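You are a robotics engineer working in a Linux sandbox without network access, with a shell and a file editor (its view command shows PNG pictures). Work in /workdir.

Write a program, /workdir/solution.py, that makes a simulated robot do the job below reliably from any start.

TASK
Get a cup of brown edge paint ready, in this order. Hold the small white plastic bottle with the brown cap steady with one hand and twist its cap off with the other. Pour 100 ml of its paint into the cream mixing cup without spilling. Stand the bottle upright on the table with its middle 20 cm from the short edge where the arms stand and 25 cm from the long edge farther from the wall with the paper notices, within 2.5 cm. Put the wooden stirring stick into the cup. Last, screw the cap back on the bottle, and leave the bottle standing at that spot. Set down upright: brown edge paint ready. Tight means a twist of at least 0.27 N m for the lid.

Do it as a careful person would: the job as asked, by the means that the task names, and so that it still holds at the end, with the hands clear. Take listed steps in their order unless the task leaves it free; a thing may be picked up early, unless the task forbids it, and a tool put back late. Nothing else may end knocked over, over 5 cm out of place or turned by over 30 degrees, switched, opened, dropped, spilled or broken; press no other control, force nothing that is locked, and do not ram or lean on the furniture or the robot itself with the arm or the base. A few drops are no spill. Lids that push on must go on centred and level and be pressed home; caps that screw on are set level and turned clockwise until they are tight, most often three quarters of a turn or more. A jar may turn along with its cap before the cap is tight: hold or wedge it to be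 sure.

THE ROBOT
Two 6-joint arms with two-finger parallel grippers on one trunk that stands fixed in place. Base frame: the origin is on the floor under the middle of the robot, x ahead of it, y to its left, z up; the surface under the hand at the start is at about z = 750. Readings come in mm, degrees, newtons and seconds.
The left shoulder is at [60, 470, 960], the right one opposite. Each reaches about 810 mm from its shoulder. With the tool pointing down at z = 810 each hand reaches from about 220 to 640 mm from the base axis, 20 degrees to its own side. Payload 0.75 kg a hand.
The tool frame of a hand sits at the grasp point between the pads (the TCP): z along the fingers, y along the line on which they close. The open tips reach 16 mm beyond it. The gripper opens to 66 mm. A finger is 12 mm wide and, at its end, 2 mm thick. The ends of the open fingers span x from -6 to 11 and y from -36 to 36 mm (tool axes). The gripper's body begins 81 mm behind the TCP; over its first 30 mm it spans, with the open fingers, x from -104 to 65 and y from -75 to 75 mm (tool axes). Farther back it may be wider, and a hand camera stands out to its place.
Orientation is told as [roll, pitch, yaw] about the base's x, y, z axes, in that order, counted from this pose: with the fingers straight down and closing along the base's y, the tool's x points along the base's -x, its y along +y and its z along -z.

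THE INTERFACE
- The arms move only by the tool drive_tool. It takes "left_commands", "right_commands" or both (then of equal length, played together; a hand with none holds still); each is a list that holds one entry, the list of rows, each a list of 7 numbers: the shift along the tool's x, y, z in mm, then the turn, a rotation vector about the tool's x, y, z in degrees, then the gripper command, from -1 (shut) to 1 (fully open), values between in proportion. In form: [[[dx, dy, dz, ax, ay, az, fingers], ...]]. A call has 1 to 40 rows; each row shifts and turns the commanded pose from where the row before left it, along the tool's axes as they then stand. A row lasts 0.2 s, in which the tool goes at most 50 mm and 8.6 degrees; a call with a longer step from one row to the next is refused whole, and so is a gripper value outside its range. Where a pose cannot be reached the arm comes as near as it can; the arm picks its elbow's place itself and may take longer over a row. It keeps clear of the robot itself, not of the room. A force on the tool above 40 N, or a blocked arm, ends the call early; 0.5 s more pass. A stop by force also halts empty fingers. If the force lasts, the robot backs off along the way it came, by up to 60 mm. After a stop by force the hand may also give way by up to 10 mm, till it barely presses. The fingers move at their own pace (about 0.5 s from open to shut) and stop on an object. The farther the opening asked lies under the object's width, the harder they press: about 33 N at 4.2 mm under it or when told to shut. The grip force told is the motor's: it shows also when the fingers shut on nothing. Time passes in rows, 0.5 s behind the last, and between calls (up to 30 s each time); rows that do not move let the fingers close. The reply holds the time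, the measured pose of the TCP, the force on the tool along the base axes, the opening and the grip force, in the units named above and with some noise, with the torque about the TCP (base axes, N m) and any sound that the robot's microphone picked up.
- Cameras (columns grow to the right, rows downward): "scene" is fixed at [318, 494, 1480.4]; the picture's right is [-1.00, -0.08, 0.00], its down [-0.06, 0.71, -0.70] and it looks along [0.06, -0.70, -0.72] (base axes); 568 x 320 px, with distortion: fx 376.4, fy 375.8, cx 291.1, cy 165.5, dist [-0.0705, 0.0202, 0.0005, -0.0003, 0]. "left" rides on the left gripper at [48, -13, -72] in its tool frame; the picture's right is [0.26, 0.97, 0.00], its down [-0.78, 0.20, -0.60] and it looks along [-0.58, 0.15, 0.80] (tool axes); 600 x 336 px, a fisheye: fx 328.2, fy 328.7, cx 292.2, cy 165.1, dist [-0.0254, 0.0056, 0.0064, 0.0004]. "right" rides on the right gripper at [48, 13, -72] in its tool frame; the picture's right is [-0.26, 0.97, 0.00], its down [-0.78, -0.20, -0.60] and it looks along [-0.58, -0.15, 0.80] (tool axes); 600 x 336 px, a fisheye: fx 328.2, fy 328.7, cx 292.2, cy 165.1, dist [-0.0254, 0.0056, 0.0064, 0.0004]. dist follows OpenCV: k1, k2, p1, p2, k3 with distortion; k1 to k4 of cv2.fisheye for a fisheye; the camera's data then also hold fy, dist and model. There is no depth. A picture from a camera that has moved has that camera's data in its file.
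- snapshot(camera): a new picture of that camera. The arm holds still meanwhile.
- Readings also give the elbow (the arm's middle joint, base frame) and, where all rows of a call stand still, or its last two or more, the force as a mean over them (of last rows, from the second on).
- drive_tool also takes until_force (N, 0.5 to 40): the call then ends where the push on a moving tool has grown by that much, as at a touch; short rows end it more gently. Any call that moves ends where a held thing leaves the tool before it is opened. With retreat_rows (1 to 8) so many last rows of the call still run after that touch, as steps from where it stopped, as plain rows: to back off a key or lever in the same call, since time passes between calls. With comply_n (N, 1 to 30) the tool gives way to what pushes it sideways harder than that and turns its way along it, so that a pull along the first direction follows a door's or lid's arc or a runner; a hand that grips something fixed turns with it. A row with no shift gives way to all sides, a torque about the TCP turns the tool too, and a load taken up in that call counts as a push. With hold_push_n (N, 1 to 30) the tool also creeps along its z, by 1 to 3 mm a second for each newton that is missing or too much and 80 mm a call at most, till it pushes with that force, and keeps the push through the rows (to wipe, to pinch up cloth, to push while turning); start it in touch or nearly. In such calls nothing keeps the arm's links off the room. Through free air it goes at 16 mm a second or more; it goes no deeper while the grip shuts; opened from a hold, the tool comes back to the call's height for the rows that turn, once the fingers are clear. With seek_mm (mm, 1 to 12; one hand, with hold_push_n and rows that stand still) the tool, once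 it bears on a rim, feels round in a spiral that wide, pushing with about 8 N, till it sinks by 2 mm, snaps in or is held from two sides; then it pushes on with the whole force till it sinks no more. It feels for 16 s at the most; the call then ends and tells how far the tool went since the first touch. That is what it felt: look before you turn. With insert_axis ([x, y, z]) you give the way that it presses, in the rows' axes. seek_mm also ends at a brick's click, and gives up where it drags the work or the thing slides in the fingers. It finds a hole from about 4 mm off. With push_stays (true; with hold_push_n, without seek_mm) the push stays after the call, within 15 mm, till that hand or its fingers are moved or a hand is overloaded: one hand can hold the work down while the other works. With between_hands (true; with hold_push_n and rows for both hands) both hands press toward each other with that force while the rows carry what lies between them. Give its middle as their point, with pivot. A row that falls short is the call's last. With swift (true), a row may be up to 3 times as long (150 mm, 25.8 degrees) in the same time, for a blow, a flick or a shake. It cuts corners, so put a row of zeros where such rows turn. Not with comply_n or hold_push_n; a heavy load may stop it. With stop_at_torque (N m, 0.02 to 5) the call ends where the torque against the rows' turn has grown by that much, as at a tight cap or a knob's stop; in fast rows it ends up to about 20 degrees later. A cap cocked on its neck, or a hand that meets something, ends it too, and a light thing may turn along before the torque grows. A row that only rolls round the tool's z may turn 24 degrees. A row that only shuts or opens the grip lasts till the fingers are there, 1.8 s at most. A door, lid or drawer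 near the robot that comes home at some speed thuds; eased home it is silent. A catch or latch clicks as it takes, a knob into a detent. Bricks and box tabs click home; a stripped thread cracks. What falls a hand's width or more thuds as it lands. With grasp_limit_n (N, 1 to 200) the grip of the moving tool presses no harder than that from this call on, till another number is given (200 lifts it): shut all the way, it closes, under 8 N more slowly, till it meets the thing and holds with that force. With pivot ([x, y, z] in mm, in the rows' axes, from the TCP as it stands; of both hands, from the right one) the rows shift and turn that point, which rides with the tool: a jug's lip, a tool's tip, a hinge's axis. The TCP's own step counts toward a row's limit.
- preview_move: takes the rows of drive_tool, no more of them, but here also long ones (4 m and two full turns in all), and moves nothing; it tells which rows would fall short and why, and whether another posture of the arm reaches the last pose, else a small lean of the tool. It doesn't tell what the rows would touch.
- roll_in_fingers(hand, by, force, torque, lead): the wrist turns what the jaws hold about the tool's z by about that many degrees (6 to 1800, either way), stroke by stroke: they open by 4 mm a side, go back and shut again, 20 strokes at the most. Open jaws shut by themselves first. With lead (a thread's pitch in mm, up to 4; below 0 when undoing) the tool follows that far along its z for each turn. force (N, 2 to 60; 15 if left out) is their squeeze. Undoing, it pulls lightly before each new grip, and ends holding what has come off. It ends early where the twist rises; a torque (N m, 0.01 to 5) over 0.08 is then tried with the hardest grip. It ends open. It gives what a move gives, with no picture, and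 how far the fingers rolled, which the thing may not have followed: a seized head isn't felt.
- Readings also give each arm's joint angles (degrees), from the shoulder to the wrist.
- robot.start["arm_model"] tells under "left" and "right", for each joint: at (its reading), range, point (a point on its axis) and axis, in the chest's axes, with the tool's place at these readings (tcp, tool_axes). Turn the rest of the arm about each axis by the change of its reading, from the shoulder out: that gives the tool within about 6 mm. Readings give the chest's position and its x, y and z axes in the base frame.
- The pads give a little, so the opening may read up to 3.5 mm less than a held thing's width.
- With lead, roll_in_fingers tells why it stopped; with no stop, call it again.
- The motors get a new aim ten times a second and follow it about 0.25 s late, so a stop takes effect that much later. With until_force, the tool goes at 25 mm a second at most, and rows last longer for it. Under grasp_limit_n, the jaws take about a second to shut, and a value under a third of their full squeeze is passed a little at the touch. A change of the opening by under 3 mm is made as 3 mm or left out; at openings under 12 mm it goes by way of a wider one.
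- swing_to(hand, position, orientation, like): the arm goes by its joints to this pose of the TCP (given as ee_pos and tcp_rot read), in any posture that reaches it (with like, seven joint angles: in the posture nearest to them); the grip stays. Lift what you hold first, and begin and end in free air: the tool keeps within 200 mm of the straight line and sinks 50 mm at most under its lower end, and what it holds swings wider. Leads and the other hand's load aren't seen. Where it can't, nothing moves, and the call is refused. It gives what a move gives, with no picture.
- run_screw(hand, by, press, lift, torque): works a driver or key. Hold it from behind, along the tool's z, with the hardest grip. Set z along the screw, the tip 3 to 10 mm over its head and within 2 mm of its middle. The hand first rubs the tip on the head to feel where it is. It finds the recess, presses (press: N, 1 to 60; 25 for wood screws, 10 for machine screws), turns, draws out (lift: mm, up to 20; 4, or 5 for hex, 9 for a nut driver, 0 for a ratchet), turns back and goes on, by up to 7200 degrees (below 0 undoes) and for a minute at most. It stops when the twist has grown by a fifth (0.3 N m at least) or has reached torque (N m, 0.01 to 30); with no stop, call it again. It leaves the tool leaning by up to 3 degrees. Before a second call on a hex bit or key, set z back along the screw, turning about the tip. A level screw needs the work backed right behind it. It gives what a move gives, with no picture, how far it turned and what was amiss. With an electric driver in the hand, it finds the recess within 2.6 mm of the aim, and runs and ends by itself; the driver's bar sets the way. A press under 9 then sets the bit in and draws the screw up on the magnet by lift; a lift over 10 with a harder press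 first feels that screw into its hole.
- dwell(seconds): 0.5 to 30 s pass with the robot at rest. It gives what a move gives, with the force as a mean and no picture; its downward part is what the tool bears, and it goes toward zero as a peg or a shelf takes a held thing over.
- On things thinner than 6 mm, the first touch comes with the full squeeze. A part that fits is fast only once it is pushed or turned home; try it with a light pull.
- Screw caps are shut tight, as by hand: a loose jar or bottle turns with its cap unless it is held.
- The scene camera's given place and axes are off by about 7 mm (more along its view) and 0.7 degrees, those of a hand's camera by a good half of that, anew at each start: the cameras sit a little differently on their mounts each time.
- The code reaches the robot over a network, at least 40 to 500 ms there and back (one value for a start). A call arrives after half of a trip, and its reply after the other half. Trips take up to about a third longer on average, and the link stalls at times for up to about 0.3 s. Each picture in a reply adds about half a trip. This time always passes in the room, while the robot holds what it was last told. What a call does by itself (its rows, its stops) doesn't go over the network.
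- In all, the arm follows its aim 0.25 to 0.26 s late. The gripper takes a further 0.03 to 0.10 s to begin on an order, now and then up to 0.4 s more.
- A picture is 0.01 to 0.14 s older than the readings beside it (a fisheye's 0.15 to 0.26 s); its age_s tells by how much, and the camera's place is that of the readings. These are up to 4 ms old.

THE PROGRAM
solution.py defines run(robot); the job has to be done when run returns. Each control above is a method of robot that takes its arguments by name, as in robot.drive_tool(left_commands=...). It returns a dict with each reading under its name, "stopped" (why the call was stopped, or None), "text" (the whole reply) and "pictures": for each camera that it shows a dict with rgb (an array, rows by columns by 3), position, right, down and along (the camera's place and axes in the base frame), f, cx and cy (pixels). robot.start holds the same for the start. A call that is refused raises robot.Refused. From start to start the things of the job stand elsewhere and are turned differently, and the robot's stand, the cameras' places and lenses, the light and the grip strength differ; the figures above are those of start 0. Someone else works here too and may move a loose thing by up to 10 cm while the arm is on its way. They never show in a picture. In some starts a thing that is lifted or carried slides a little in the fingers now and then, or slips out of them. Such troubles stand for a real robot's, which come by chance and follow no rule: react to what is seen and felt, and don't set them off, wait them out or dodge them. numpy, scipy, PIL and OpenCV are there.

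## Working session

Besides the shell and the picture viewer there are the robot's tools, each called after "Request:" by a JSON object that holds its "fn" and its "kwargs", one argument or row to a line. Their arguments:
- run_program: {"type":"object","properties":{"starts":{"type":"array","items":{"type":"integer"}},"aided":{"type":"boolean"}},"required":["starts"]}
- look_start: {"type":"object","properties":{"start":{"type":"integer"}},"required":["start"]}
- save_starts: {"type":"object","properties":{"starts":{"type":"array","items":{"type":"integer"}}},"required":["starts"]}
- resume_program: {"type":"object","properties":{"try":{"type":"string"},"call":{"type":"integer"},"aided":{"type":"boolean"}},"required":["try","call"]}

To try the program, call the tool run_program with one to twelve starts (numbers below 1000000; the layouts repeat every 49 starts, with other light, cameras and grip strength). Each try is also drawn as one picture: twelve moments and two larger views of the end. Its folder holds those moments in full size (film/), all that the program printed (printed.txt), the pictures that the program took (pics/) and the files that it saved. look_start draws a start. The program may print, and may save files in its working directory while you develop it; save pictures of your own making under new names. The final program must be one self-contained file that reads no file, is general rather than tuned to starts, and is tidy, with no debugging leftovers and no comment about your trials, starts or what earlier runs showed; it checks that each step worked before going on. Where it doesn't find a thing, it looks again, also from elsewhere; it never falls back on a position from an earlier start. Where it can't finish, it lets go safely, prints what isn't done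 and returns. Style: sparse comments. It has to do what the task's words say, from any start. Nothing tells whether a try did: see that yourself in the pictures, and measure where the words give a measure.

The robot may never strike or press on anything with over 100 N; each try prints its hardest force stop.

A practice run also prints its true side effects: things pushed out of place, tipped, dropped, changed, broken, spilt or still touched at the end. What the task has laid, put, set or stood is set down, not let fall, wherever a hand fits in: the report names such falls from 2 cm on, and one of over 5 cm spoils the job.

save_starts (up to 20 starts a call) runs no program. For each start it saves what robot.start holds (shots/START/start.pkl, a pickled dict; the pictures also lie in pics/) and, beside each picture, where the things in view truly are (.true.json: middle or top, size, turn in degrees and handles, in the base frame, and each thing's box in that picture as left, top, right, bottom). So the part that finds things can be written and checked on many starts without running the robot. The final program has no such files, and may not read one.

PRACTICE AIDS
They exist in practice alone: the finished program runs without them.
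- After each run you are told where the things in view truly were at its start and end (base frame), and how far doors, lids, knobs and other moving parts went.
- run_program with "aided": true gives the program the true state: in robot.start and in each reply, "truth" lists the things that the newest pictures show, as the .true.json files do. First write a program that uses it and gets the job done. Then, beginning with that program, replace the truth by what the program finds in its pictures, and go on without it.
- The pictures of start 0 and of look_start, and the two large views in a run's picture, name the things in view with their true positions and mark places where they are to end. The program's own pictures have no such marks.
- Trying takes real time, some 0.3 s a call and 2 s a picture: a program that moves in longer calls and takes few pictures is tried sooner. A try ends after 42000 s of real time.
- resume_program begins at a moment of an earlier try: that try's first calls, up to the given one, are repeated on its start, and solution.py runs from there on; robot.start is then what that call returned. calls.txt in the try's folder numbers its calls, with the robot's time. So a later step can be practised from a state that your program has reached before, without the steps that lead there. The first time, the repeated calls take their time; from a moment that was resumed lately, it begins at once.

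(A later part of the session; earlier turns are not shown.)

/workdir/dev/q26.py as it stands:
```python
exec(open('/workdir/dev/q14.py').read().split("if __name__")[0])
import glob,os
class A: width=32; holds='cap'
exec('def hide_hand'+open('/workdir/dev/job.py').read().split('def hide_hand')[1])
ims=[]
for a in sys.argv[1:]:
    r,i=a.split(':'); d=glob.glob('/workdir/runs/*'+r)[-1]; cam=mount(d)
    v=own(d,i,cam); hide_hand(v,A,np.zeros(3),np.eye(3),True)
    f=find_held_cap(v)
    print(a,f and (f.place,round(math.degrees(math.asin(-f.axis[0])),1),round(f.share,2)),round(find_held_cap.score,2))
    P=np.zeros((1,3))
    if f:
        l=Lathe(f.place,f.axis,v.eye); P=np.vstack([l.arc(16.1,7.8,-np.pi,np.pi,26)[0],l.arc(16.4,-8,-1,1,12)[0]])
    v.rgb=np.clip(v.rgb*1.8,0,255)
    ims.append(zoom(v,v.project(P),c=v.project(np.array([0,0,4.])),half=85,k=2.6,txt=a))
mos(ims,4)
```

Request:
{"fn": "run_program", "kwargs": {
  "starts": [24536,24548,24513,24515],
  "aided": true
}}

```text
start 24536: the program ran to its end; ended at 605 s after 453 calls; force stops 0; side effects: none; picture: runs/049_start24536/film.png
truly, at the start (base frame, mm): brown paint bottle middle [414.0, -121.0, 824.0], turned 23.0 degrees; mixing cup middle [492.0, 25.0, 795.0], turned 36.0 degrees; steel table top [880.0, -270.0, 750.0], turned -90.0 degrees; stirring stick middle [296.0, -141.0, 752.0], turned 51.0 degrees; lid middle [414.0, -121.0, 893.0], turned 23.0 degrees; leather tab middle [296.0, -336.0, 751.0], turned -66.0 degrees; leather tab middle [274.0, -343.0, 751.0], turned -88.0 degrees; leather tab middle [320.0, -347.0, 751.0], turned -68.0 degrees; leather tab middle [388.0, -323.0, 751.0], turned -40.0 degrees; leather tab middle [397.0, -336.0, 753.0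], turned -79.0 degrees; leather tab middle [420.0, -325.0, 752.0], turned 75.0 degrees; leather tab middle [432.0, -320.0, 754.0], turned 33.0 degrees; leather tab middle [449.0, -274.0, 751.0], turned -45.0 degrees; leather tab middle [415.0, -348.0, 751.0], turned -96.0 degrees; leather tab middle [428.0, -367.0, 761.0], turned 74.0 degrees; leather tab middle [391.0, -395.0, 758.0], turned 54.0 degrees
truly, at the end (base frame, mm): brown paint bottle middle [453.0, -138.0, 824.0], turned 27.0 degrees; mixing cup middle [492.0, 25.0, 795.0], turned 36.0 degrees; stirring stick middle [500.0, 39.0, 824.0], turned 56.0 degrees; pink paint box flap middle [314.0, -502.0, 807.0], turned to -0.0 degrees (shut 0.0, open 115.0); edge paint box middle [310.0, -544.0, 788.0], turned -95.0 degrees; pink box roller middle [308.0, -574.0, 794.0], turned to 0.0 degrees (shut 0.0, open 360.0); leather tab middle [290.0, -418.0, 751.0], turned -58.0 degrees; leather tab middle [274.0, -343.0, 751.0], turned -88.0 degrees; round bamboo stand middle [324.0, -549.0, 759.0], turned -90.0 degrees; leather tab middle [296.0, -336.0, 751.0], turned -66.0 degrees; leather tab middle [371.0, -425.0, 760.0], turned -30.0 degrees; leather tab middle [320.0, -347.0, 751.0], turned -68.0 degrees; leather tab middle [369.0, -446.0, 754.0], turned -45.0 degrees; leather tab middle [375.0, -468.0, 755.0], turned -63.0 degrees; leather tab middle [382.0, -426.0, 758.0], turned 3.0 degrees; leather tab middle [373.0, -432.0, 753.0], turned -13.0 degrees
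truly, parts that move: pink paint box flap turns from 0 (shut) to 115 (open) degrees: -0 at the start, -0 to -0 on the way, -0 at the end; pink box roller turns from 0 (shut) to 360 (open) degrees: 0 at the start, 0 to 0 on the way, 0 at the end
survey 0; make_room 30; uncap 30; pour 106; stand_bottle 195; put_stick_in 207; screw_cap 282; [262] leave 440; Brown edge paint ready: 103 ml in the cup, the cap turned to 0.47 N m, the bottle 4 mm from its spot.

start 24548: the program ran to its end; ended at 583 s after 411 calls; force stops 0; side effects: none; picture: runs/049_start24548/film.png
truly, at the start (base frame, mm): brown paint bottle middle [409.0, -125.0, 824.0], turned -77.0 degrees; mixing cup middle [634.0, 25.0, 795.0], turned -153.0 degrees; steel table top [830.0, -270.0, 750.0], turned -90.0 degrees; stirring stick middle [361.0, 53.0, 752.0], turned 47.0 degrees; lid middle [409.0, -125.0, 893.0], turned -77.0 degrees; leather tab middle [399.0, -274.0, 751.0], turned -45.0 degrees; leather tab middle [419.0, -308.0, 758.0], turned 1.0 degrees; leather tab middle [382.0, -320.0, 754.0], turned 33.0 degrees; leather tab middle [416.0, -318.0, 756.0], turned -33.0 degrees; leather tab middle [370.0, -325.0, 752.0], turned 75.0 degrees; leather tab middle [409.0, -327.0, 757.0], turned 5.0 degrees; leather tab middle [426.0, -303.0, 753.0], turned 3.0 degrees; leather tab middle [339.0, -322.0, 751.0], turned -40.0 degrees; leather tab middle [408.0, -321.0, 752.0], turned 15.0 degrees; leather tab middle [347.0, -336.0, 753.0], turned -79.0 degrees; leather tab middle [445.0, -320.0, 758.0], turned -39.0 degrees
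truly, at the end (base frame, mm): brown paint bottle middle [403.0, -135.0, 824.0], turned -88.0 degrees; mixing cup middle [634.0, 25.0, 795.0], turned -153.0 degrees; stirring stick middle [647.0, 35.0, 819.0], turned 39.0 degrees; pink paint box flap middle [264.0, -502.0, 807.0], turned to -0.0 degrees (shut 0.0, open 115.0); edge paint box middle [260.0, -544.0, 788.0], turned -95.0 degrees; pink box roller middle [258.0, -574.0, 794.0], turned to 0.0 degrees (shut 0.0, open 360.0); leather tab middle [240.0, -418.0, 751.0], turned -58.0 degrees; leather tab middle [321.0, -425.0, 760.0], turned -30.0 degrees; leather tab middle [319.0, -446.0, 754.0], turned -45.0 degrees; leather tab middle [332.0, -426.0, 758.0], turned 3.0 degrees; leather tab middle [325.0, -468.0, 755.0], turned -63.0 degrees; leather tab middle [323.0, -432.0, 753.0], turned -13.0 degrees; round bamboo stand middle [274.0, -548.0, 759.0], turned -90.0 degrees; leather tab middle [343.0, -449.0, 759.0], turned -43.0 degrees; leather tab middle [224.0, -343.0, 751.0], turned -88.0 degrees; leather tab middle [326.0, -402.0, 754.0], turned 37.0 degrees
truly, parts that move: pink paint box flap turns from 0 (shut) to 115 (open) degrees: -0 at the start, -0 to -0 on the way, -0 at the end; pink box roller turns from 0 (shut) to 360 (open) degrees: 0 at the start, 0 to 0 on the way, 0 at the end
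survey 0; make_room 34; uncap 34; pour 99; stand_bottle 178; put_stick_in 192; screw_cap 249; [262] leave 398; Brown edge paint ready: 106 ml in the cup, the cap turned to 0.46 N m, the bottle 8 mm from its spot.

start 24513: the program ran to its end; ended at 622 s after 370 calls; force stops 0; side effects: none; picture: runs/049_start24513/film.png
truly, at the start (base frame, mm): brown paint bottle middle [368.0, -91.0, 824.0], turned -3.0 degrees; mixing cup middle [514.0, 28.0, 795.0], turned -66.0 degrees; steel table top [830.0, -270.0, 750.0], turned -90.0 degrees; stirring stick middle [250.0, -113.0, 752.0], turned -88.0 degrees; lid middle [368.0, -91.0, 893.0], turned -3.0 degrees; leather tab middle [338.0, -323.0, 751.0], turned -40.0 degrees; leather tab middle [399.0, -274.0, 751.0], turned -45.0 degrees; leather tab middle [347.0, -336.0, 753.0], turned -79.0 degrees; leather tab middle [382.0, -320.0, 754.0], turned 33.0 degrees; leather tab middle [370.0, -325.0, 752.0], turned 75.0 degrees; leather tab middle [246.0, -336.0, 751.0], turned -66.0 degrees; leather tab middle [270.0, -347.0, 751.0], turned -68.0 degrees; leather tab middle [419.0, -308.0, 758.0], turned 1.0 degrees; leather tab middle [416.0, -318.0, 756.0], turned -33.0 degrees; leather tab middle [409.0, -327.0, 757.0], turned 5.0 degrees; leather tab middle [224.0, -343.0, 751.0], turned -88.0 degrees
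truly, at the end (base frame, mm): brown paint bottle middle [410.0, -140.0, 824.0], turned -2.0 degrees; mixing cup middle [514.0, 28.0, 795.0], turned -66.0 degrees; steel table top [830.0, -270.0, 750.0], turned -90.0 degrees; stirring stick middle [530.0, 34.0, 820.0], turned -151.0 degrees; pink paint box flap middle [264.0, -502.0, 807.0], turned to -0.0 degrees (shut 0.0, open 115.0); edge paint box middle [260.0, -544.0, 788.0], turned -95.0 degrees; pink box roller middle [258.0, -574.0, 794.0], turned to 0.0 degrees (shut 0.0, open 360.0); leather tab middle [240.0, -418.0, 751.0], turned -58.0 degrees; leather tab middle [321.0, -425.0, 760.0], turned -30.0 degrees; leather tab middle [319.0, -446.0, 754.0], turned -45.0 degrees; leather tab middle [332.0, -426.0, 758.0], turned 3.0 degrees; leather tab middle [325.0, -468.0, 755.0], turned -63.0 degrees; round bamboo stand middle [274.0, -549.0, 759.0], turned -90.0 degrees; leather tab middle [323.0, -432.0, 753.0], turned -13.0 degrees; leather tab middle [343.0, -449.0, 759.0], turned -43.0 degrees; leather tab middle [224.0, -343.0, 751.0], turned -88.0 degrees
truly, parts that move: pink paint box flap turns from 0 (shut) to 115 (open) degrees: -0 at the start, -0 to -0 on the way, -0 at the end; pink box roller turns from 0 (shut) to 360 (open) degrees: 0 at the start, 0 to 0 on the way, 0 at the end
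survey 0; make_room 30; uncap 30; pour 71; stand_bottle 153; put_stick_in 164; screw_cap 233; [264] leave 357; Brown edge paint ready: 105 ml in the cup, the cap turned to 0.52 N m, the bottle 7 mm from its spot.

start 24515: the program ran to its end; ended at 549 s after 323 calls; force stops 0; side effects: none; picture: runs/049_start24515/film.png
truly, at the start (base frame, mm): brown paint bottle middle [307.0, -112.0, 824.0], turned 148.0 degrees; mixing cup middle [384.0, 34.0, 795.0], turned 3.0 degrees; steel table top [830.0, -220.0, 750.0], turned -90.0 degrees; stirring stick middle [266.0, 78.0, 752.0], turned -141.0 degrees; lid middle [307.0, -112.0, 893.0], turned 148.0 degrees; leather tab middle [419.0, -258.0, 758.0], turned 1.0 degrees; leather tab middle [382.0, -270.0, 754.0], turned 33.0 degrees; leather tab middle [399.0, -224.0, 751.0], turned -45.0 degrees; leather tab middle [409.0, -277.0, 757.0], turned 5.0 degrees; leather tab middle [416.0, -268.0, 756.0], turned -33.0 degrees; leather tab middle [370.0, -275.0, 752.0], turned 75.0 degrees; leather tab middle [339.0, -273.0, 751.0], turned -40.0 degrees; leather tab middle [347.0, -286.0, 753.0], turned -79.0 degrees; leather tab middle [378.0, -317.0, 761.0], turned 74.0 degrees; leather tab middle [408.0, -299.0, 758.0], turned -36.0 degrees; leather tab middle [426.0, -254.0, 753.0], turned 3.0 degrees
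truly, at the end (base frame, mm): brown paint bottle middle [402.0, -91.0, 824.0], turned -156.0 degrees; mixing cup middle [400.0, 67.0, 795.0], turned -6.0 degrees; stirring stick middle [414.0, 77.0, 819.0], turned 37.0 degrees; pink paint box flap middle [264.0, -452.0, 807.0], turned to -0.0 degrees (shut 0.0, open 115.0); edge paint box middle [260.0, -494.0, 788.0], turned -95.0 degrees; leather tab middle [240.0, -368.0, 751.0], turned -58.0 degrees; pink box roller middle [258.0, -524.0, 794.0], turned to 0.0 degrees (shut 0.0, open 360.0); leather tab middle [224.0, -293.0, 751.0], turned -88.0 degrees; leather tab middle [321.0, -375.0, 760.0], turned -30.0 degrees; leather tab middle [246.0, -286.0, 751.0], turned -66.0 degrees; leather tab middle [319.0, -396.0, 754.0], turned -45.0 degrees; leather tab middle [270.0, -297.0, 751.0], turned -68.0 degrees; leather tab middle [332.0, -376.0, 758.0], turned 3.0 degrees; leather tab middle [323.0, -382.0, 753.0], turned -13.0 degrees; leather tab middle [329.0, -378.0, 755.0], turned -7.0 degrees; leather tab middle [325.0, -418.0, 755.0], turned -63.0 degrees
truly, parts that move: pink paint box flap turns from 0 (shut) to 115 (open) degrees: -0 at the start, -0 to -0 on the way, -0 at the end; pink box roller turns from 0 (shut) to 360 (open) degrees: 0 at the start, 0 to 0 on the way, 0 at the end
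survey 0; make_room 27; uncap 48; pour 102; stand_bottle 180; put_stick_in 196; screw_cap 239; [260] leave 310; Brown edge paint ready: 102 ml in the cup, the cap turned to 0.47 N m, the bottle 2 mm from its spot.
```

```bash
cd /workdir; for r in 24536 24548 24513; do echo == $r; awk '/===== put_stick_in/{f=1} f' runs/049_start$r/notes.txt | grep -vE "learn|twist|  truth| truth|down |hook" | cut -c1-190 | head -75; done
```

```text
== 24536
#207 250s ===== put_stick_in
#211 260s stick [ 291.55 -142.91   50.37]
#212 260s plan a free place 86 gap 39 [29. 65. 39.  2. 77. 64.]
#223 282s pinch right (0, 0, 0)
#226 290s stick True [ 290.9  -147.78   52.2 ] [0.29 0.97]
#230 294s stick True [ 294.   -144.86   51.88] [0.29 1.  ]
#238 303s stick width 12.8 [-5.11 -5.85  6.95] [ 0.2   0.16 -0.78]
#239 306s plan a free place 10 gap 40 [ 54.  48.  74.   2.  59. -41.]
#252 332s stick [347.2    4.62  95.72]
#252 332s pinch left (180, 0, 30)
#255 337s stick True [349.25   7.12  95.62] [0.19 0.83]
#259 341s stick True [349.59   6.8   95.86] [0.3  0.97]
#267 351s stick width 12.8 [-5.61  3.7   6.4 ] [-0.15 -1.17  0.17]
#269 354s plan the cup 26 gap 21 [-55.  33.  96. 101.  25.  55.]
#282 375s handle [489.76  27.11 843.86] [523.65  69.73 886.64] 0.3
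#282 375s ===== screw_cap
#286 381s cap scene (([ 572.51, -179.62,  757.98]), ([0.12, 0.07]), np.float64(1.0))
#286 381s plan the cap 20 gap 40 [29. 65. 38.  2. 78.  4.]
#288 386s cap right (([ 574.23, -176.62,  758.64]), ([-0.77,  0.75]), np.float64(0.8846153846153846))
#294 392s cap right (([ 574.27, -177.68,  761.18]), ([-1.29,  0.54]), np.float64(0.8076923076923077))
#303 399s cap right (([ 573.47, -177.56,  759.5 ]), ([-1.45,  0.38]), np.float64(0.8269230769230769))
#309 404s cap right (([ 573.29, -177.85,  759.91]), ([-2.16, -0.25]), np.float64(0.8269230769230769))
#326 426s plan the bottle 55 gap 39 [-65.  64.  58. -54. -30.  46.]
#330 436s sight left [ 449.15 -139.89  897.31] [ 0.74 -0.14] 0.7 tool [-63.32  -1.88  72.77] dq [ 1.2 -0.1  0.2 -3.3  0.1  1. ]
#340 444s sight left [ 450.8  -140.91  898.61] [ 1.44 -0.65] 0.81 tool [-75.96  -0.53  32.76] dq [ 1.2 -0.1  0.2 -3.3  0.1  1. ]
#348 451s sight left [ 450.4  -141.06  898.74] [0.01 0.04] 0.79 tool [-77.78   0.15   5.08] dq [ 1.2 -0.1  0.2 -3.3  0.1  1. ]
#358 461s closed left 50.5
#358 461s plan the bottle's mouth 1 gap 40 [  39.   35.   69.    2.   77. -140.]
#360 469s cap in hand (([0.35, 0.25, 9.24]), np.float64(-0.040164908935380786), np.float64(0.6386292834890965)) [0. 0. 7.]
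#361 469s sight right [ 448.82 -140.24  894.54] [-1.03  0.12] 0.8 tool [-3.97  1.98 79.31] dq [ 0.8 -0.1  0.4 -1.8 -0.6 -0.2]
#366 475s sight right [ 449.38 -139.8   895.99] [-0.26 -0.03] 0.63 tool [ 1.36  2.22 37.89] dq [ 0.8 -0.1  0.3 -1.8 -0.6 -0.2]
#379 492s cap in hand (([4.26, 0.47, 3.68]), np.float64(5.339385850926264), np.float64(0.5537459283387622)) [0.35 0.25 9.24]
#382 497s cap in hand (([0.56, 0.22, 8.87]), np.float64(-1.2430342577551237), np.float64(0.589171974522293)) [4.26 0.47 3.68]
#382 497s plan the bottle's mouth -5 gap 40 [  40.   35.   70.    2.   76. -140.]
#384 498s cap in hand (([0.2 , 0.2 , 9.56]), np.float64(-1.8466019769394801), np.float64(0.5826771653543307)) [0.56 0.22 8.87]
#385 498s sight right [ 450.55 -138.25  900.  ] [-0.16  0.56] 0.87 tool [-1.84  0.43 77.88] dq [ 0.8 -0.1  0.3 -1.7 -0.5 -0.2]
#391 505s sight right [ 450.57 -138.98  899.07] [ 0.22 -0.01] 0.72 tool [ 0.87  3.68 40.62] dq [ 0.8 -0.1  0.3 -1.8 -0.6 -0.2]
#406 524s cap in hand (([4.93, 0.43, 2.76]), np.float64(6.741199308708492), np.float64(0.6441223832528181)) [0.2  0.2  9.56]
#409 529s cap in hand (([0.12, 0.32, 9.15]), np.float64(-2.7156654379197183), np.float64(0.6163328197226503)) [4.93 0.43 2.76]
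#409 529s plan the bottle's mouth -5 gap 40 [  40.   33.   71.   -0.   74. -139.]
#411 531s cap in hand (([0.25, 0.28, 9.35]), np.float64(-1.8216275385149354), np.float64(0.7324840764331211)) [0.12 0.32 9.15]
#412 531s sight right [ 449.99 -138.1   900.15] [0.2  0.73] 0.9 tool [-5.12 -2.42 74.91] dq [ 0.8 -0.1  0.4 -1.7 -0.6 -0.2]
#418 538s sight right [ 450.34 -138.94  900.26] [0.67 0.24] 0.72 tool [-0.01  3.63 38.17] dq [ 0.7 -0.1  0.4 -1.7 -0.7 -0.2]
#432 556s cap in hand (([ 1.75, -0.01,  7.58]), np.float64(-0.4241192480709331), np.float64(0.5196850393700787)) [0.25 0.28 9.35]
#438 580s STOPPED drive_tool stopped in row 10 (right hand): the torque grew by the amount asked; the commanded pose is now the measured one
#440 581s ===== leave
#450 596s sight left [ 452.15 -138.64  897.86] [ 2.45 -1.73] 0.72 tool [-59.4   10.52  69.84] dq [ 1.2 -0.1  0.2 -3.3  0.   1. ]
#450 596s spot [ 450.86 -141.99  898.  ] [ 452.15 -138.64  897.86]
#453 605s cpu 32.89
== 24548
#192 264s ===== put_stick_in
#196 272s stick [357.25  51.75  46.69]
#196 272s pinch left (180, 0, 30)
#199 278s stick True [359.14  51.74  46.56] [0.2  0.86]
#205 284s stick True [359.21  51.35  46.62] [0.29 0.99]
#213 294s stick width 12.7 [-11.59   8.96   8.22] [-0.61  0.97 -0.28]
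#214 296s STOPPED drive_tool stopped in row 8 (left hand): the held thing left the tool; the commanded pose is now the measured one
#218 305s stick [356.7   56.1   46.49]
#218 305s pinch left (180, 0, 30)
#221 310s stick True [358.42  56.23  46.02] [0.19 0.85]
#227 316s stick True [358.22  55.89  46.  ] [0.29 0.98]
#234 324s stick width 12.7 [-11.41   9.45   9.46] [ 0.63  1.03 -0.18]
#236 327s plan the cup 27 gap 18 [-42.  51.  59.  50.  25. 105.]
#249 348s handle [629.89  23.77 843.63] [678.24  51.68 883.13] 0.3
#249 348s ===== screw_cap
#250 348s cap in hand (([-3.89,  0.11,  9.18]), np.float64(5.600393050322739), np.float64(0.8566978193146417)) [ 0.04 -0.07  7.32]
#250 348s plan a free place 4 gap 40 [ 26.  56.  57.   5.  64. -59.]
#265 379s cap scene (([ 568.6 , -211.74,  757.99]), ([-0.  , -0.01]), np.float64(1.0))
#265 379s plan the cap 4 gap 40 [ 27.  59.  50.  -1.  71. -60.]
#267 385s cap right (([ 568.09, -211.6 ,  758.4 ]), ([-1.12, -0.49]), np.float64(0.9038461538461539))
#274 392s cap right (([ 567.8 , -211.37,  758.77]), ([-0.59, -0.48]), np.float64(0.8653846153846154))
#279 397s cap right (([ 568.  , -211.25,  758.45]), ([1.54, 0.94]), np.float64(0.8269230769230769))
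#288 404s cap right (([ 567.77, -211.12,  758.37]), ([-0.33,  1.27]), np.float64(0.8846153846153846))
#306 429s plan the bottle 25 gap 40 [-62.  59.  75.  -0. -35.   3.]
#310 439s sight left [ 397.65 -141.22  898.17] [ 2.06 -2.26] 0.7 tool [-72.14   2.06  76.01] dq [ 0.5  0.2 -0.2 -2.2  0.4 -0.9]
#319 447s sight left [ 397.16 -140.34  898.42] [ 0.74 -0.76] 0.77 tool [-71.17   0.3   36.83] dq [ 0.5  0.2 -0.2 -2.2  0.4 -0.8]
#325 452s sight left [ 396.04 -138.68  897.49] [ 0.58 -0.27] 0.75 tool [-74.     0.53   9.57] dq [ 0.5  0.2 -0.2 -2.2  0.3 -0.7]
#334 462s closed left 51.1
#334 462s plan the bottle's mouth -3 gap 40 [  45.   27.   83.   -1.   70. -141.]
#336 466s cap in hand (([-1.15,  0.08, 10.23]), np.float64(0.3895412002116758), np.float64(0.794392523364486)) [0. 0. 7.]
#337 466s sight right [ 395.6  -138.96  896.5 ] [-0.99 -0.54] 0.79 tool [ 2.57 -2.03 74.27] dq [-0.5 -0.2  0.5  0.7  0.5 -3.5]
#341 471s sight right [ 396.1  -137.85  897.1 ] [-0.37 -0.01] 0.88 tool [ 0.33  1.16 39.73] dq [-0.5 -0.2  0.5  0.7  0.6 -3.5]
#353 488s cap in hand (([3.12, 0.75, 5.28]), np.float64(4.353671966372574), np.float64(0.47770700636942676)) [-1.15  0.08 10.23]
#356 492s cap in hand (([-0.87,  0.22,  9.61]), np.float64(-0.8713500379402466), np.float64(0.7550077041602467)) [3.12 0.75 5.28]
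#356 492s plan the bottle's mouth -8 gap 40 [  45.   27.   82.   -1.   70. -141.]
#358 495s cap in hand (([-1.04,  0.21,  9.92]), np.float64(-0.8966732423500214), np.float64(0.7858243451463791)) [-0.87  0.22  9.61]
#359 495s sight right [ 395.04 -137.88  899.99] [-1.42 -0.13] 0.81 tool [-0.69 -0.65 74.2 ] dq [-0.5 -0.2  0.6  0.8  0.7 -3.5]
#362 499s sight right [ 395.68 -137.27  898.72] [-0.18  0.57] 0.89 tool [-0.11  1.33 40.51] dq [-0.5 -0.2  0.6  0.9  0.6 -3.5]
#376 518s cap in hand (([3.5 , 0.76, 4.73]), np.float64(4.311613242686702), np.float64(0.4669887278582931)) [-1.04  0.21  9.92]
#389 532s centred [ 0.85 -0.    7.65] 32.2 [ 4.83  0.11 -5.55] [ 2.  2. 18.]
#396 558s STOPPED drive_tool stopped in row 10 (right hand): the torque grew by the amount asked; the commanded pose is now the measured one
#398 558s ===== leave
#408 573s sight left [ 397.91 -135.88  896.56] [ 1.91 -1.45] 0.63 tool [-57.99   4.8   71.12] dq [ 0.4  0.2 -0.3 -2.   0.3 -0.7]
#408 573s spot [ 399.19 -143.27  898.  ] [ 397.91 -135.88  896.56]
#411 583s cpu 28.55
== 24513
#164 258s ===== put_stick_in
#168 268s stick [ 248.17 -112.76   92.05]
#169 268s plan a free place 10 gap 40 [ 28.  62.  45.   3.  72. -72.]
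#180 293s plan the stick 53 gap 17 [  55.   26.   97.   13.   62. -130.]
#190 315s raked [ 275.03 -107.25  766.24] [-13.7 -11.7   7.8]
#194 325s stick [ 289.5  -110.97   91.92]
#194 325s pinch left (180, 0, 15)
#197 332s stick True [ 289.83 -110.79   91.48] [0.26 0.93]
#203 339s stick True [ 289.69 -110.93   91.35] [0.3 1. ]
#216 356s stick width 12.8 [-2.98  6.96  7.26] [ 3.   -0.01 -1.28]
#218 359s plan the cup 24 gap 21 [-58.  49.  70.  78.  60.  60.]
#233 386s handle [512.19  21.7  843.34] [563.36  43.24 883.67] 0.3
#233 386s ===== screw_cap
#237 395s cap scene (([ 572.74, -190.3 ,  758.01]), ([-0.02,  0.01]), np.float64(1.0))
#237 395s plan the cap 11 gap 40 [ 28.  62.  43.   3.  74. -89.]
#239 403s cap right (([ 570.22, -187.73,  757.31]), ([ 0.47, -1.31]), np.float64(0.9615384615384616))
#245 410s cap right (([ 571.  , -187.12,  758.29]), ([-0.69, -0.97]), np.float64(0.9230769230769231))
#254 420s cap right (([ 570.09, -187.45,  756.48]), ([-1.03,  0.92]), np.float64(0.8461538461538461))
#263 429s cap right (([ 569.95, -187.67,  756.7 ]), ([-1.34,  1.03]), np.float64(0.8269230769230769))
#274 448s plan the bottle 25 gap 40 [-59.  60.  72.  -5. -30.  -3.]
#278 458s sight left [ 405.21 -146.34  898.31] [ 1.34 -1.44] 0.82 tool [-58.34   2.04  77.12] dq [-1.8  0.4 -0.4  2.4 -2.2  4.7]
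#285 466s sight left [ 404.52 -145.59  897.74] [ 0.95 -0.7 ] 0.82 tool [-69.18   0.51  36.81] dq [-1.8  0.4 -0.4  2.5 -2.3  4.8]
#291 473s sight left [ 403.79 -144.52  897.29] [ 0.4  -0.06] 0.86 tool [-74.84   0.92  10.94] dq [-1.8  0.4 -0.4  2.5 -2.3  4.9]
#298 482s closed left 50.8
#298 482s plan the bottle's mouth -1 gap 40 [  43.   26.   83.    4.   68. -142.]
#300 486s cap in hand (([ 1.77,  0.19, 15.15]), np.float64(-1.7189499814334386), np.float64(0.7843137254901961)) [0. 0. 7.]
#301 486s sight right [ 403.51 -145.83  897.52] [-0.61 -0.25] 0.86 tool [ 0.35 -0.73 79.14] dq [ 0.5  0.7 -0.6 -2.6  1.5 -2.6]
#308 495s sight right [ 404.42 -144.11  896.31] [0.22 0.07] 0.73 tool [ 3.9   0.98 47.61] dq [ 0.5  0.7 -0.6 -2.7  1.4 -2.7]
#317 512s cap in hand (([ 5.33,  0.33, 11.01]), np.float64(2.8931934536853054), np.float64(0.5084745762711865)) [ 1.77  0.19 15.15]
#320 517s cap in hand (([ 1.85,  0.31, 15.18]), np.float64(-1.6802426286965235), np.float64(0.6787330316742082)) [ 5.33  0.33 11.01]
#320 517s plan the bottle's mouth -5 gap 40 [  43.   26.   83.    3.   70. -141.]
#322 520s cap in hand (([ 1.68,  0.23, 15.34]), np.float64(-2.025339267360021), np.float64(0.8079268292682927)) [ 1.85  0.31 15.18]
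#323 520s sight right [ 403.78 -143.26  897.47] [-0.56  0.33] 0.82 tool [ 0.8  -0.77 84.23] dq [ 0.5  0.7 -0.6 -2.6  1.5 -2.7]
#326 525s sight right [ 404.69 -142.54  898.25] [0.19 0.56] 0.75 tool [ 2.6   1.42 44.19] dq [ 0.4  0.7 -0.6 -2.6  1.4 -2.7]
#339 546s cap in hand (([ 3.69,  0.46, 13.05]), np.float64(0.5605094812194585), np.float64(0.5701078582434516)) [ 1.68  0.23 15.34]
#348 558s centred [0.16 0.   7.24] 31.9 [ 3.95  1.32 -6.89] [ 6.  5. 17.]
#355 591s STOPPED drive_tool stopped in row 12 (right hand): the torque grew by the amount asked; the commanded pose is now the measured one
#357 592s ===== leave
#367 610s sight left [ 408.24 -146.35  898.95] [ 0.44 -1.52] 0.69 tool [-59.74  -4.01  78.74] dq [-1.8  0.4 -0.4  2.5 -2.3  4.8]
#367 610s spot [ 402.89 -142.44  898.  ] [ 408.24 -146.35  898.95]
#370 621s cpu 28.07
```

```bash
cd /workdir; ls runs/049_start24536/pics | grep -E "^(37|38|40|43)" | grep png | tr '\n' ' '; python dev/q26.py 049_start24536:379 049_start24536:382 049_start24536:406 049_start24536:432 049_start24548:353 049_start24548:356 049_start24513:317 049_start24513:320; grep -E "^#(26[3-9]|27[0-3]) " runs/049_start24513/notes.txt | cut -c1-200; grep -E "hook" runs/049_start24536/notes.txt
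```

```text
376_left.png 384_left.png 403_right.png #263 429s cap right (([ 569.95, -187.67,  756.7 ]), ([-1.34,  1.03]), np.float64(0.8269230769230769))
#268 436s down 12 [ 2.   2.  -8.2] [-3. -3.  4.]
#373 483s hook [ 0.61 -1.94  1.69] [ 2. -0.  6.]
#374 485s hook [ 2.5   0.3  -3.23] [-16. -12.  -2.]
#375 486s hook [ 1.95  0.26 -3.18] [13.  5.  0.]
#376 488s hook [ 2.42  0.87 -3.19] [-15. -15.   0.]
#377 490s hook [ 3.39  2.12 -5.54] [-10. -11.   1.]
#378 492s hook [ 2.26  1.73 -5.54] [15. 14.  5.]
#400 515s hook [-0.56 -3.14 -1.29] [9. 6. 9.]
#401 517s hook [ 3.03  1.53 -3.98] [-16. -12.  -0.]
#402 518s hook [-1.92 -0.77 -7.65] [19. 10. -1.]
#403 520s hook [ 1.26  1.64 -6.23] [-15. -14.  -2.]
#404 522s hook [ 1.15  2.07 -7.63] [-16. -14.  -4.]
#405 524s hook [-0.67  0.8  -9.34] [13. 13.  4.]
#426 547s hook [ 0.07 -2.24 -2.9 ] [-0.  0.  7.]
#427 549s hook [ 2.22  1.45 -5.46] [-15. -12.  -1.]
#428 550s hook [-0.06  1.15 -6.65] [17.  9. -2.]
#429 552s hook [ 3.39  3.07 -8.13] [-14. -14.  -0.]
#430 554s hook [ 2.62  3.23 -8.79] [-15. -15.  -3.]
#431 556s hook [  0.82   1.45 -10.96] [17. 15.  2.]Traceback (most recent call last):
  File "/workdir/dev/q26.py", line 8, in <module>
    v=own(d,i,cam); hide_hand(v,A,np.zeros(3),np.eye(3),True)
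  File "<string>", line 10, in own
  File "<string>", line 4, in pic
IndexError: list index out of range
```

View /workdir/view/a.png

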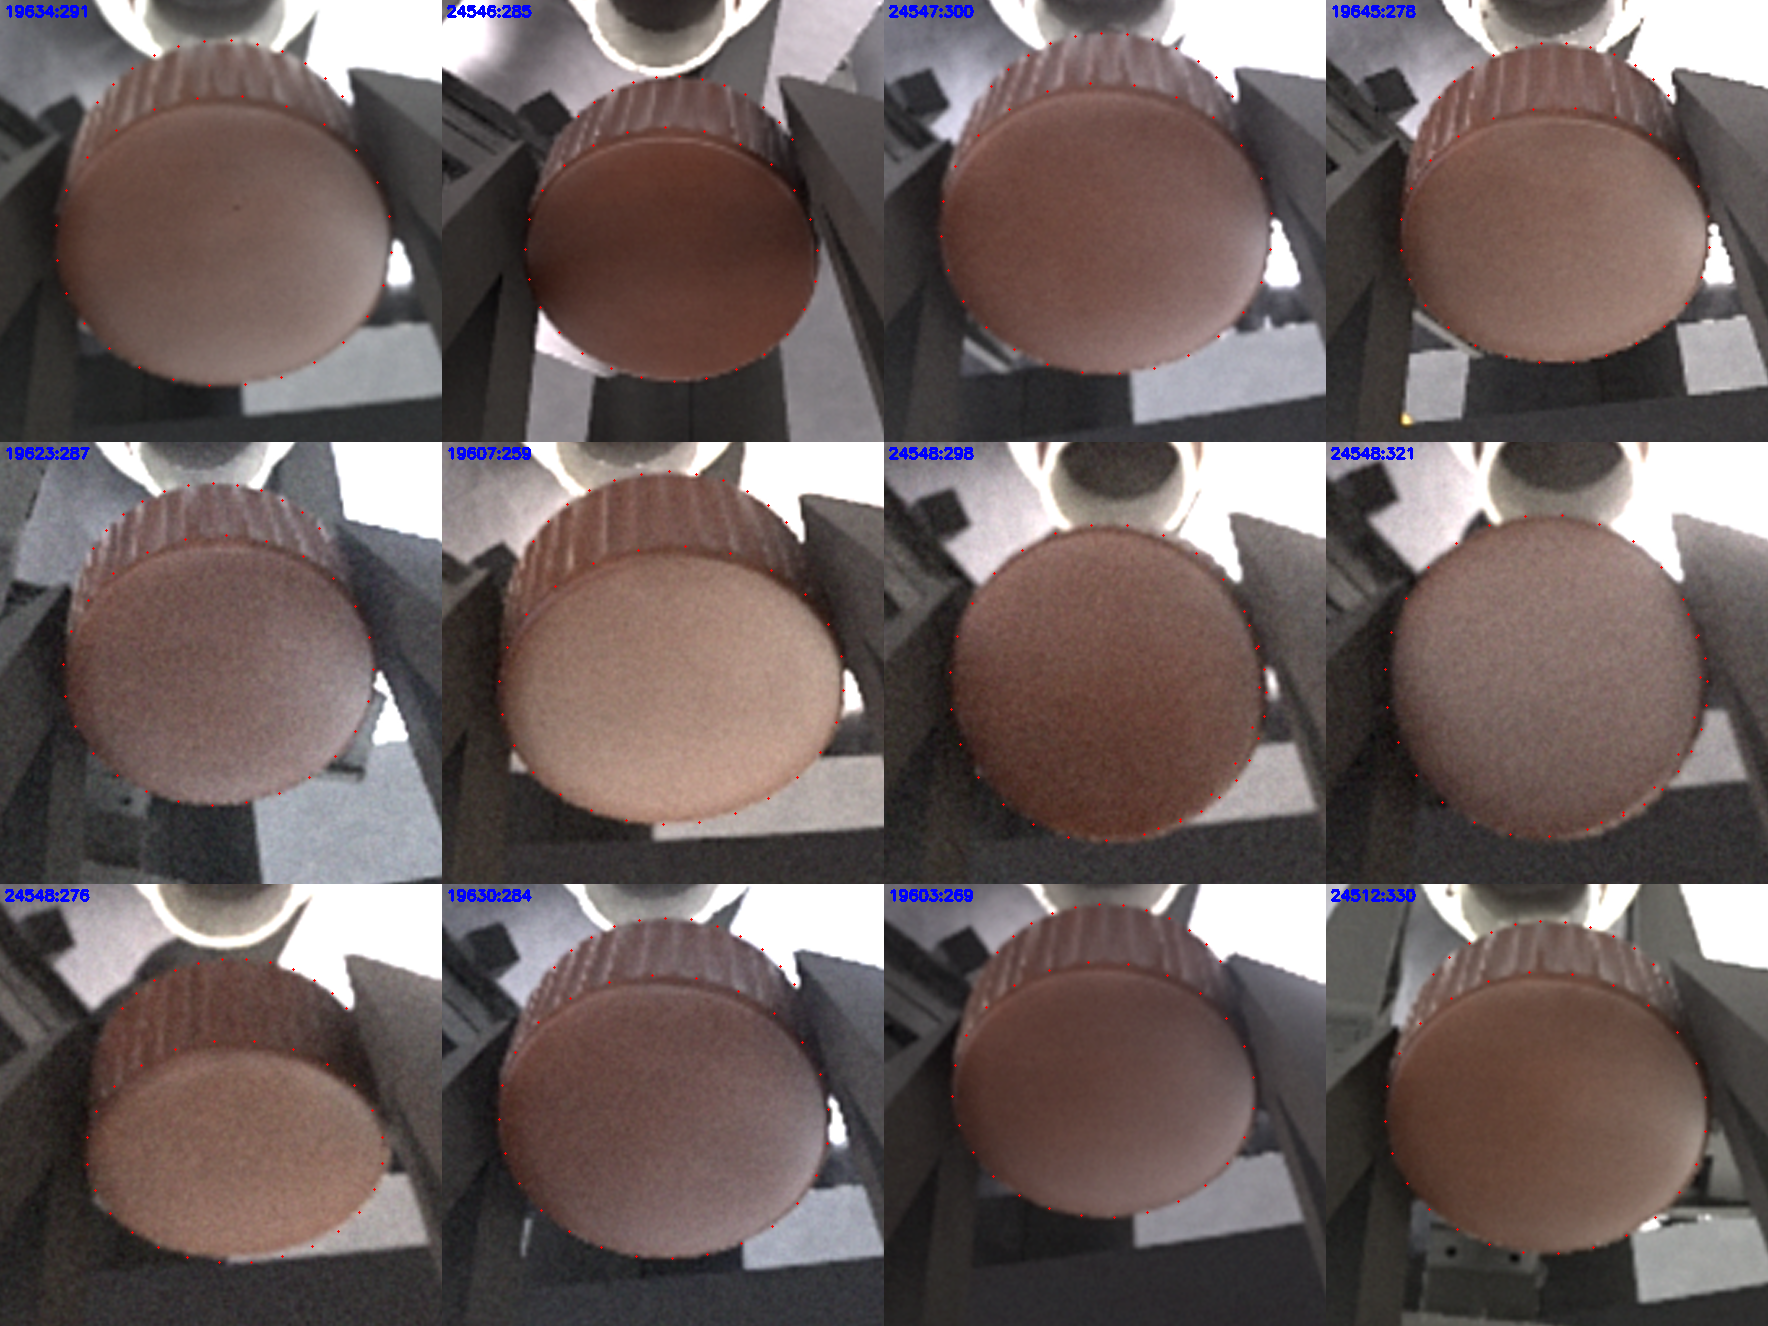

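```bash
cd /workdir; for r in 24536 24548 24513; do ls runs/049_start$r/pics | grep right.png | tail -16 | cut -d_ -f1 | tr '\n' ' '; echo; done
```

```text
344 397 398 403 417 420 422 423 429 445 448 450 451 458 472 481 
309 314 324 374 375 379 391 395 397 398 401 415 419 426 430 439 
280 290 299 338 339 346 356 359 361 362 365 379 382 385 389 398 
```

```bash
cd /workdir; python dev/q26.py 049_start24536:417 049_start24536:420 049_start24536:445 049_start24536:472 049_start24548:391 049_start24548:395 049_start24513:356 049_start24513:359
```

```text
049_start24536:417 (array([4.4 , 0.56, 3.41]), 5.6, np.float64(0.58)) 1.4
049_start24536:420 (array([-0.15,  0.05,  9.71]), -3.2, np.float64(0.62)) 1.48
049_start24536:445 (array([4.8 , 0.4 , 2.97]), 5.4, np.float64(0.61)) 1.36
049_start24536:472 (array([ 1.83, -0.06,  7.35]), -0.2, np.float64(0.5)) 1.54
049_start24548:391 (array([3.7 , 0.84, 4.51]), 5.1, np.float64(0.51)) 1.37
049_start24548:395 (array([-0.82,  0.21,  9.49]), -1.0, np.float64(0.72)) 1.52
049_start24513:356 (array([ 5.27,  0.37, 11.04]), 2.9, np.float64(0.52)) 1.59
049_start24513:359 (array([ 1.86,  0.31, 15.15]), -1.7, np.float64(0.68)) 1.83
```

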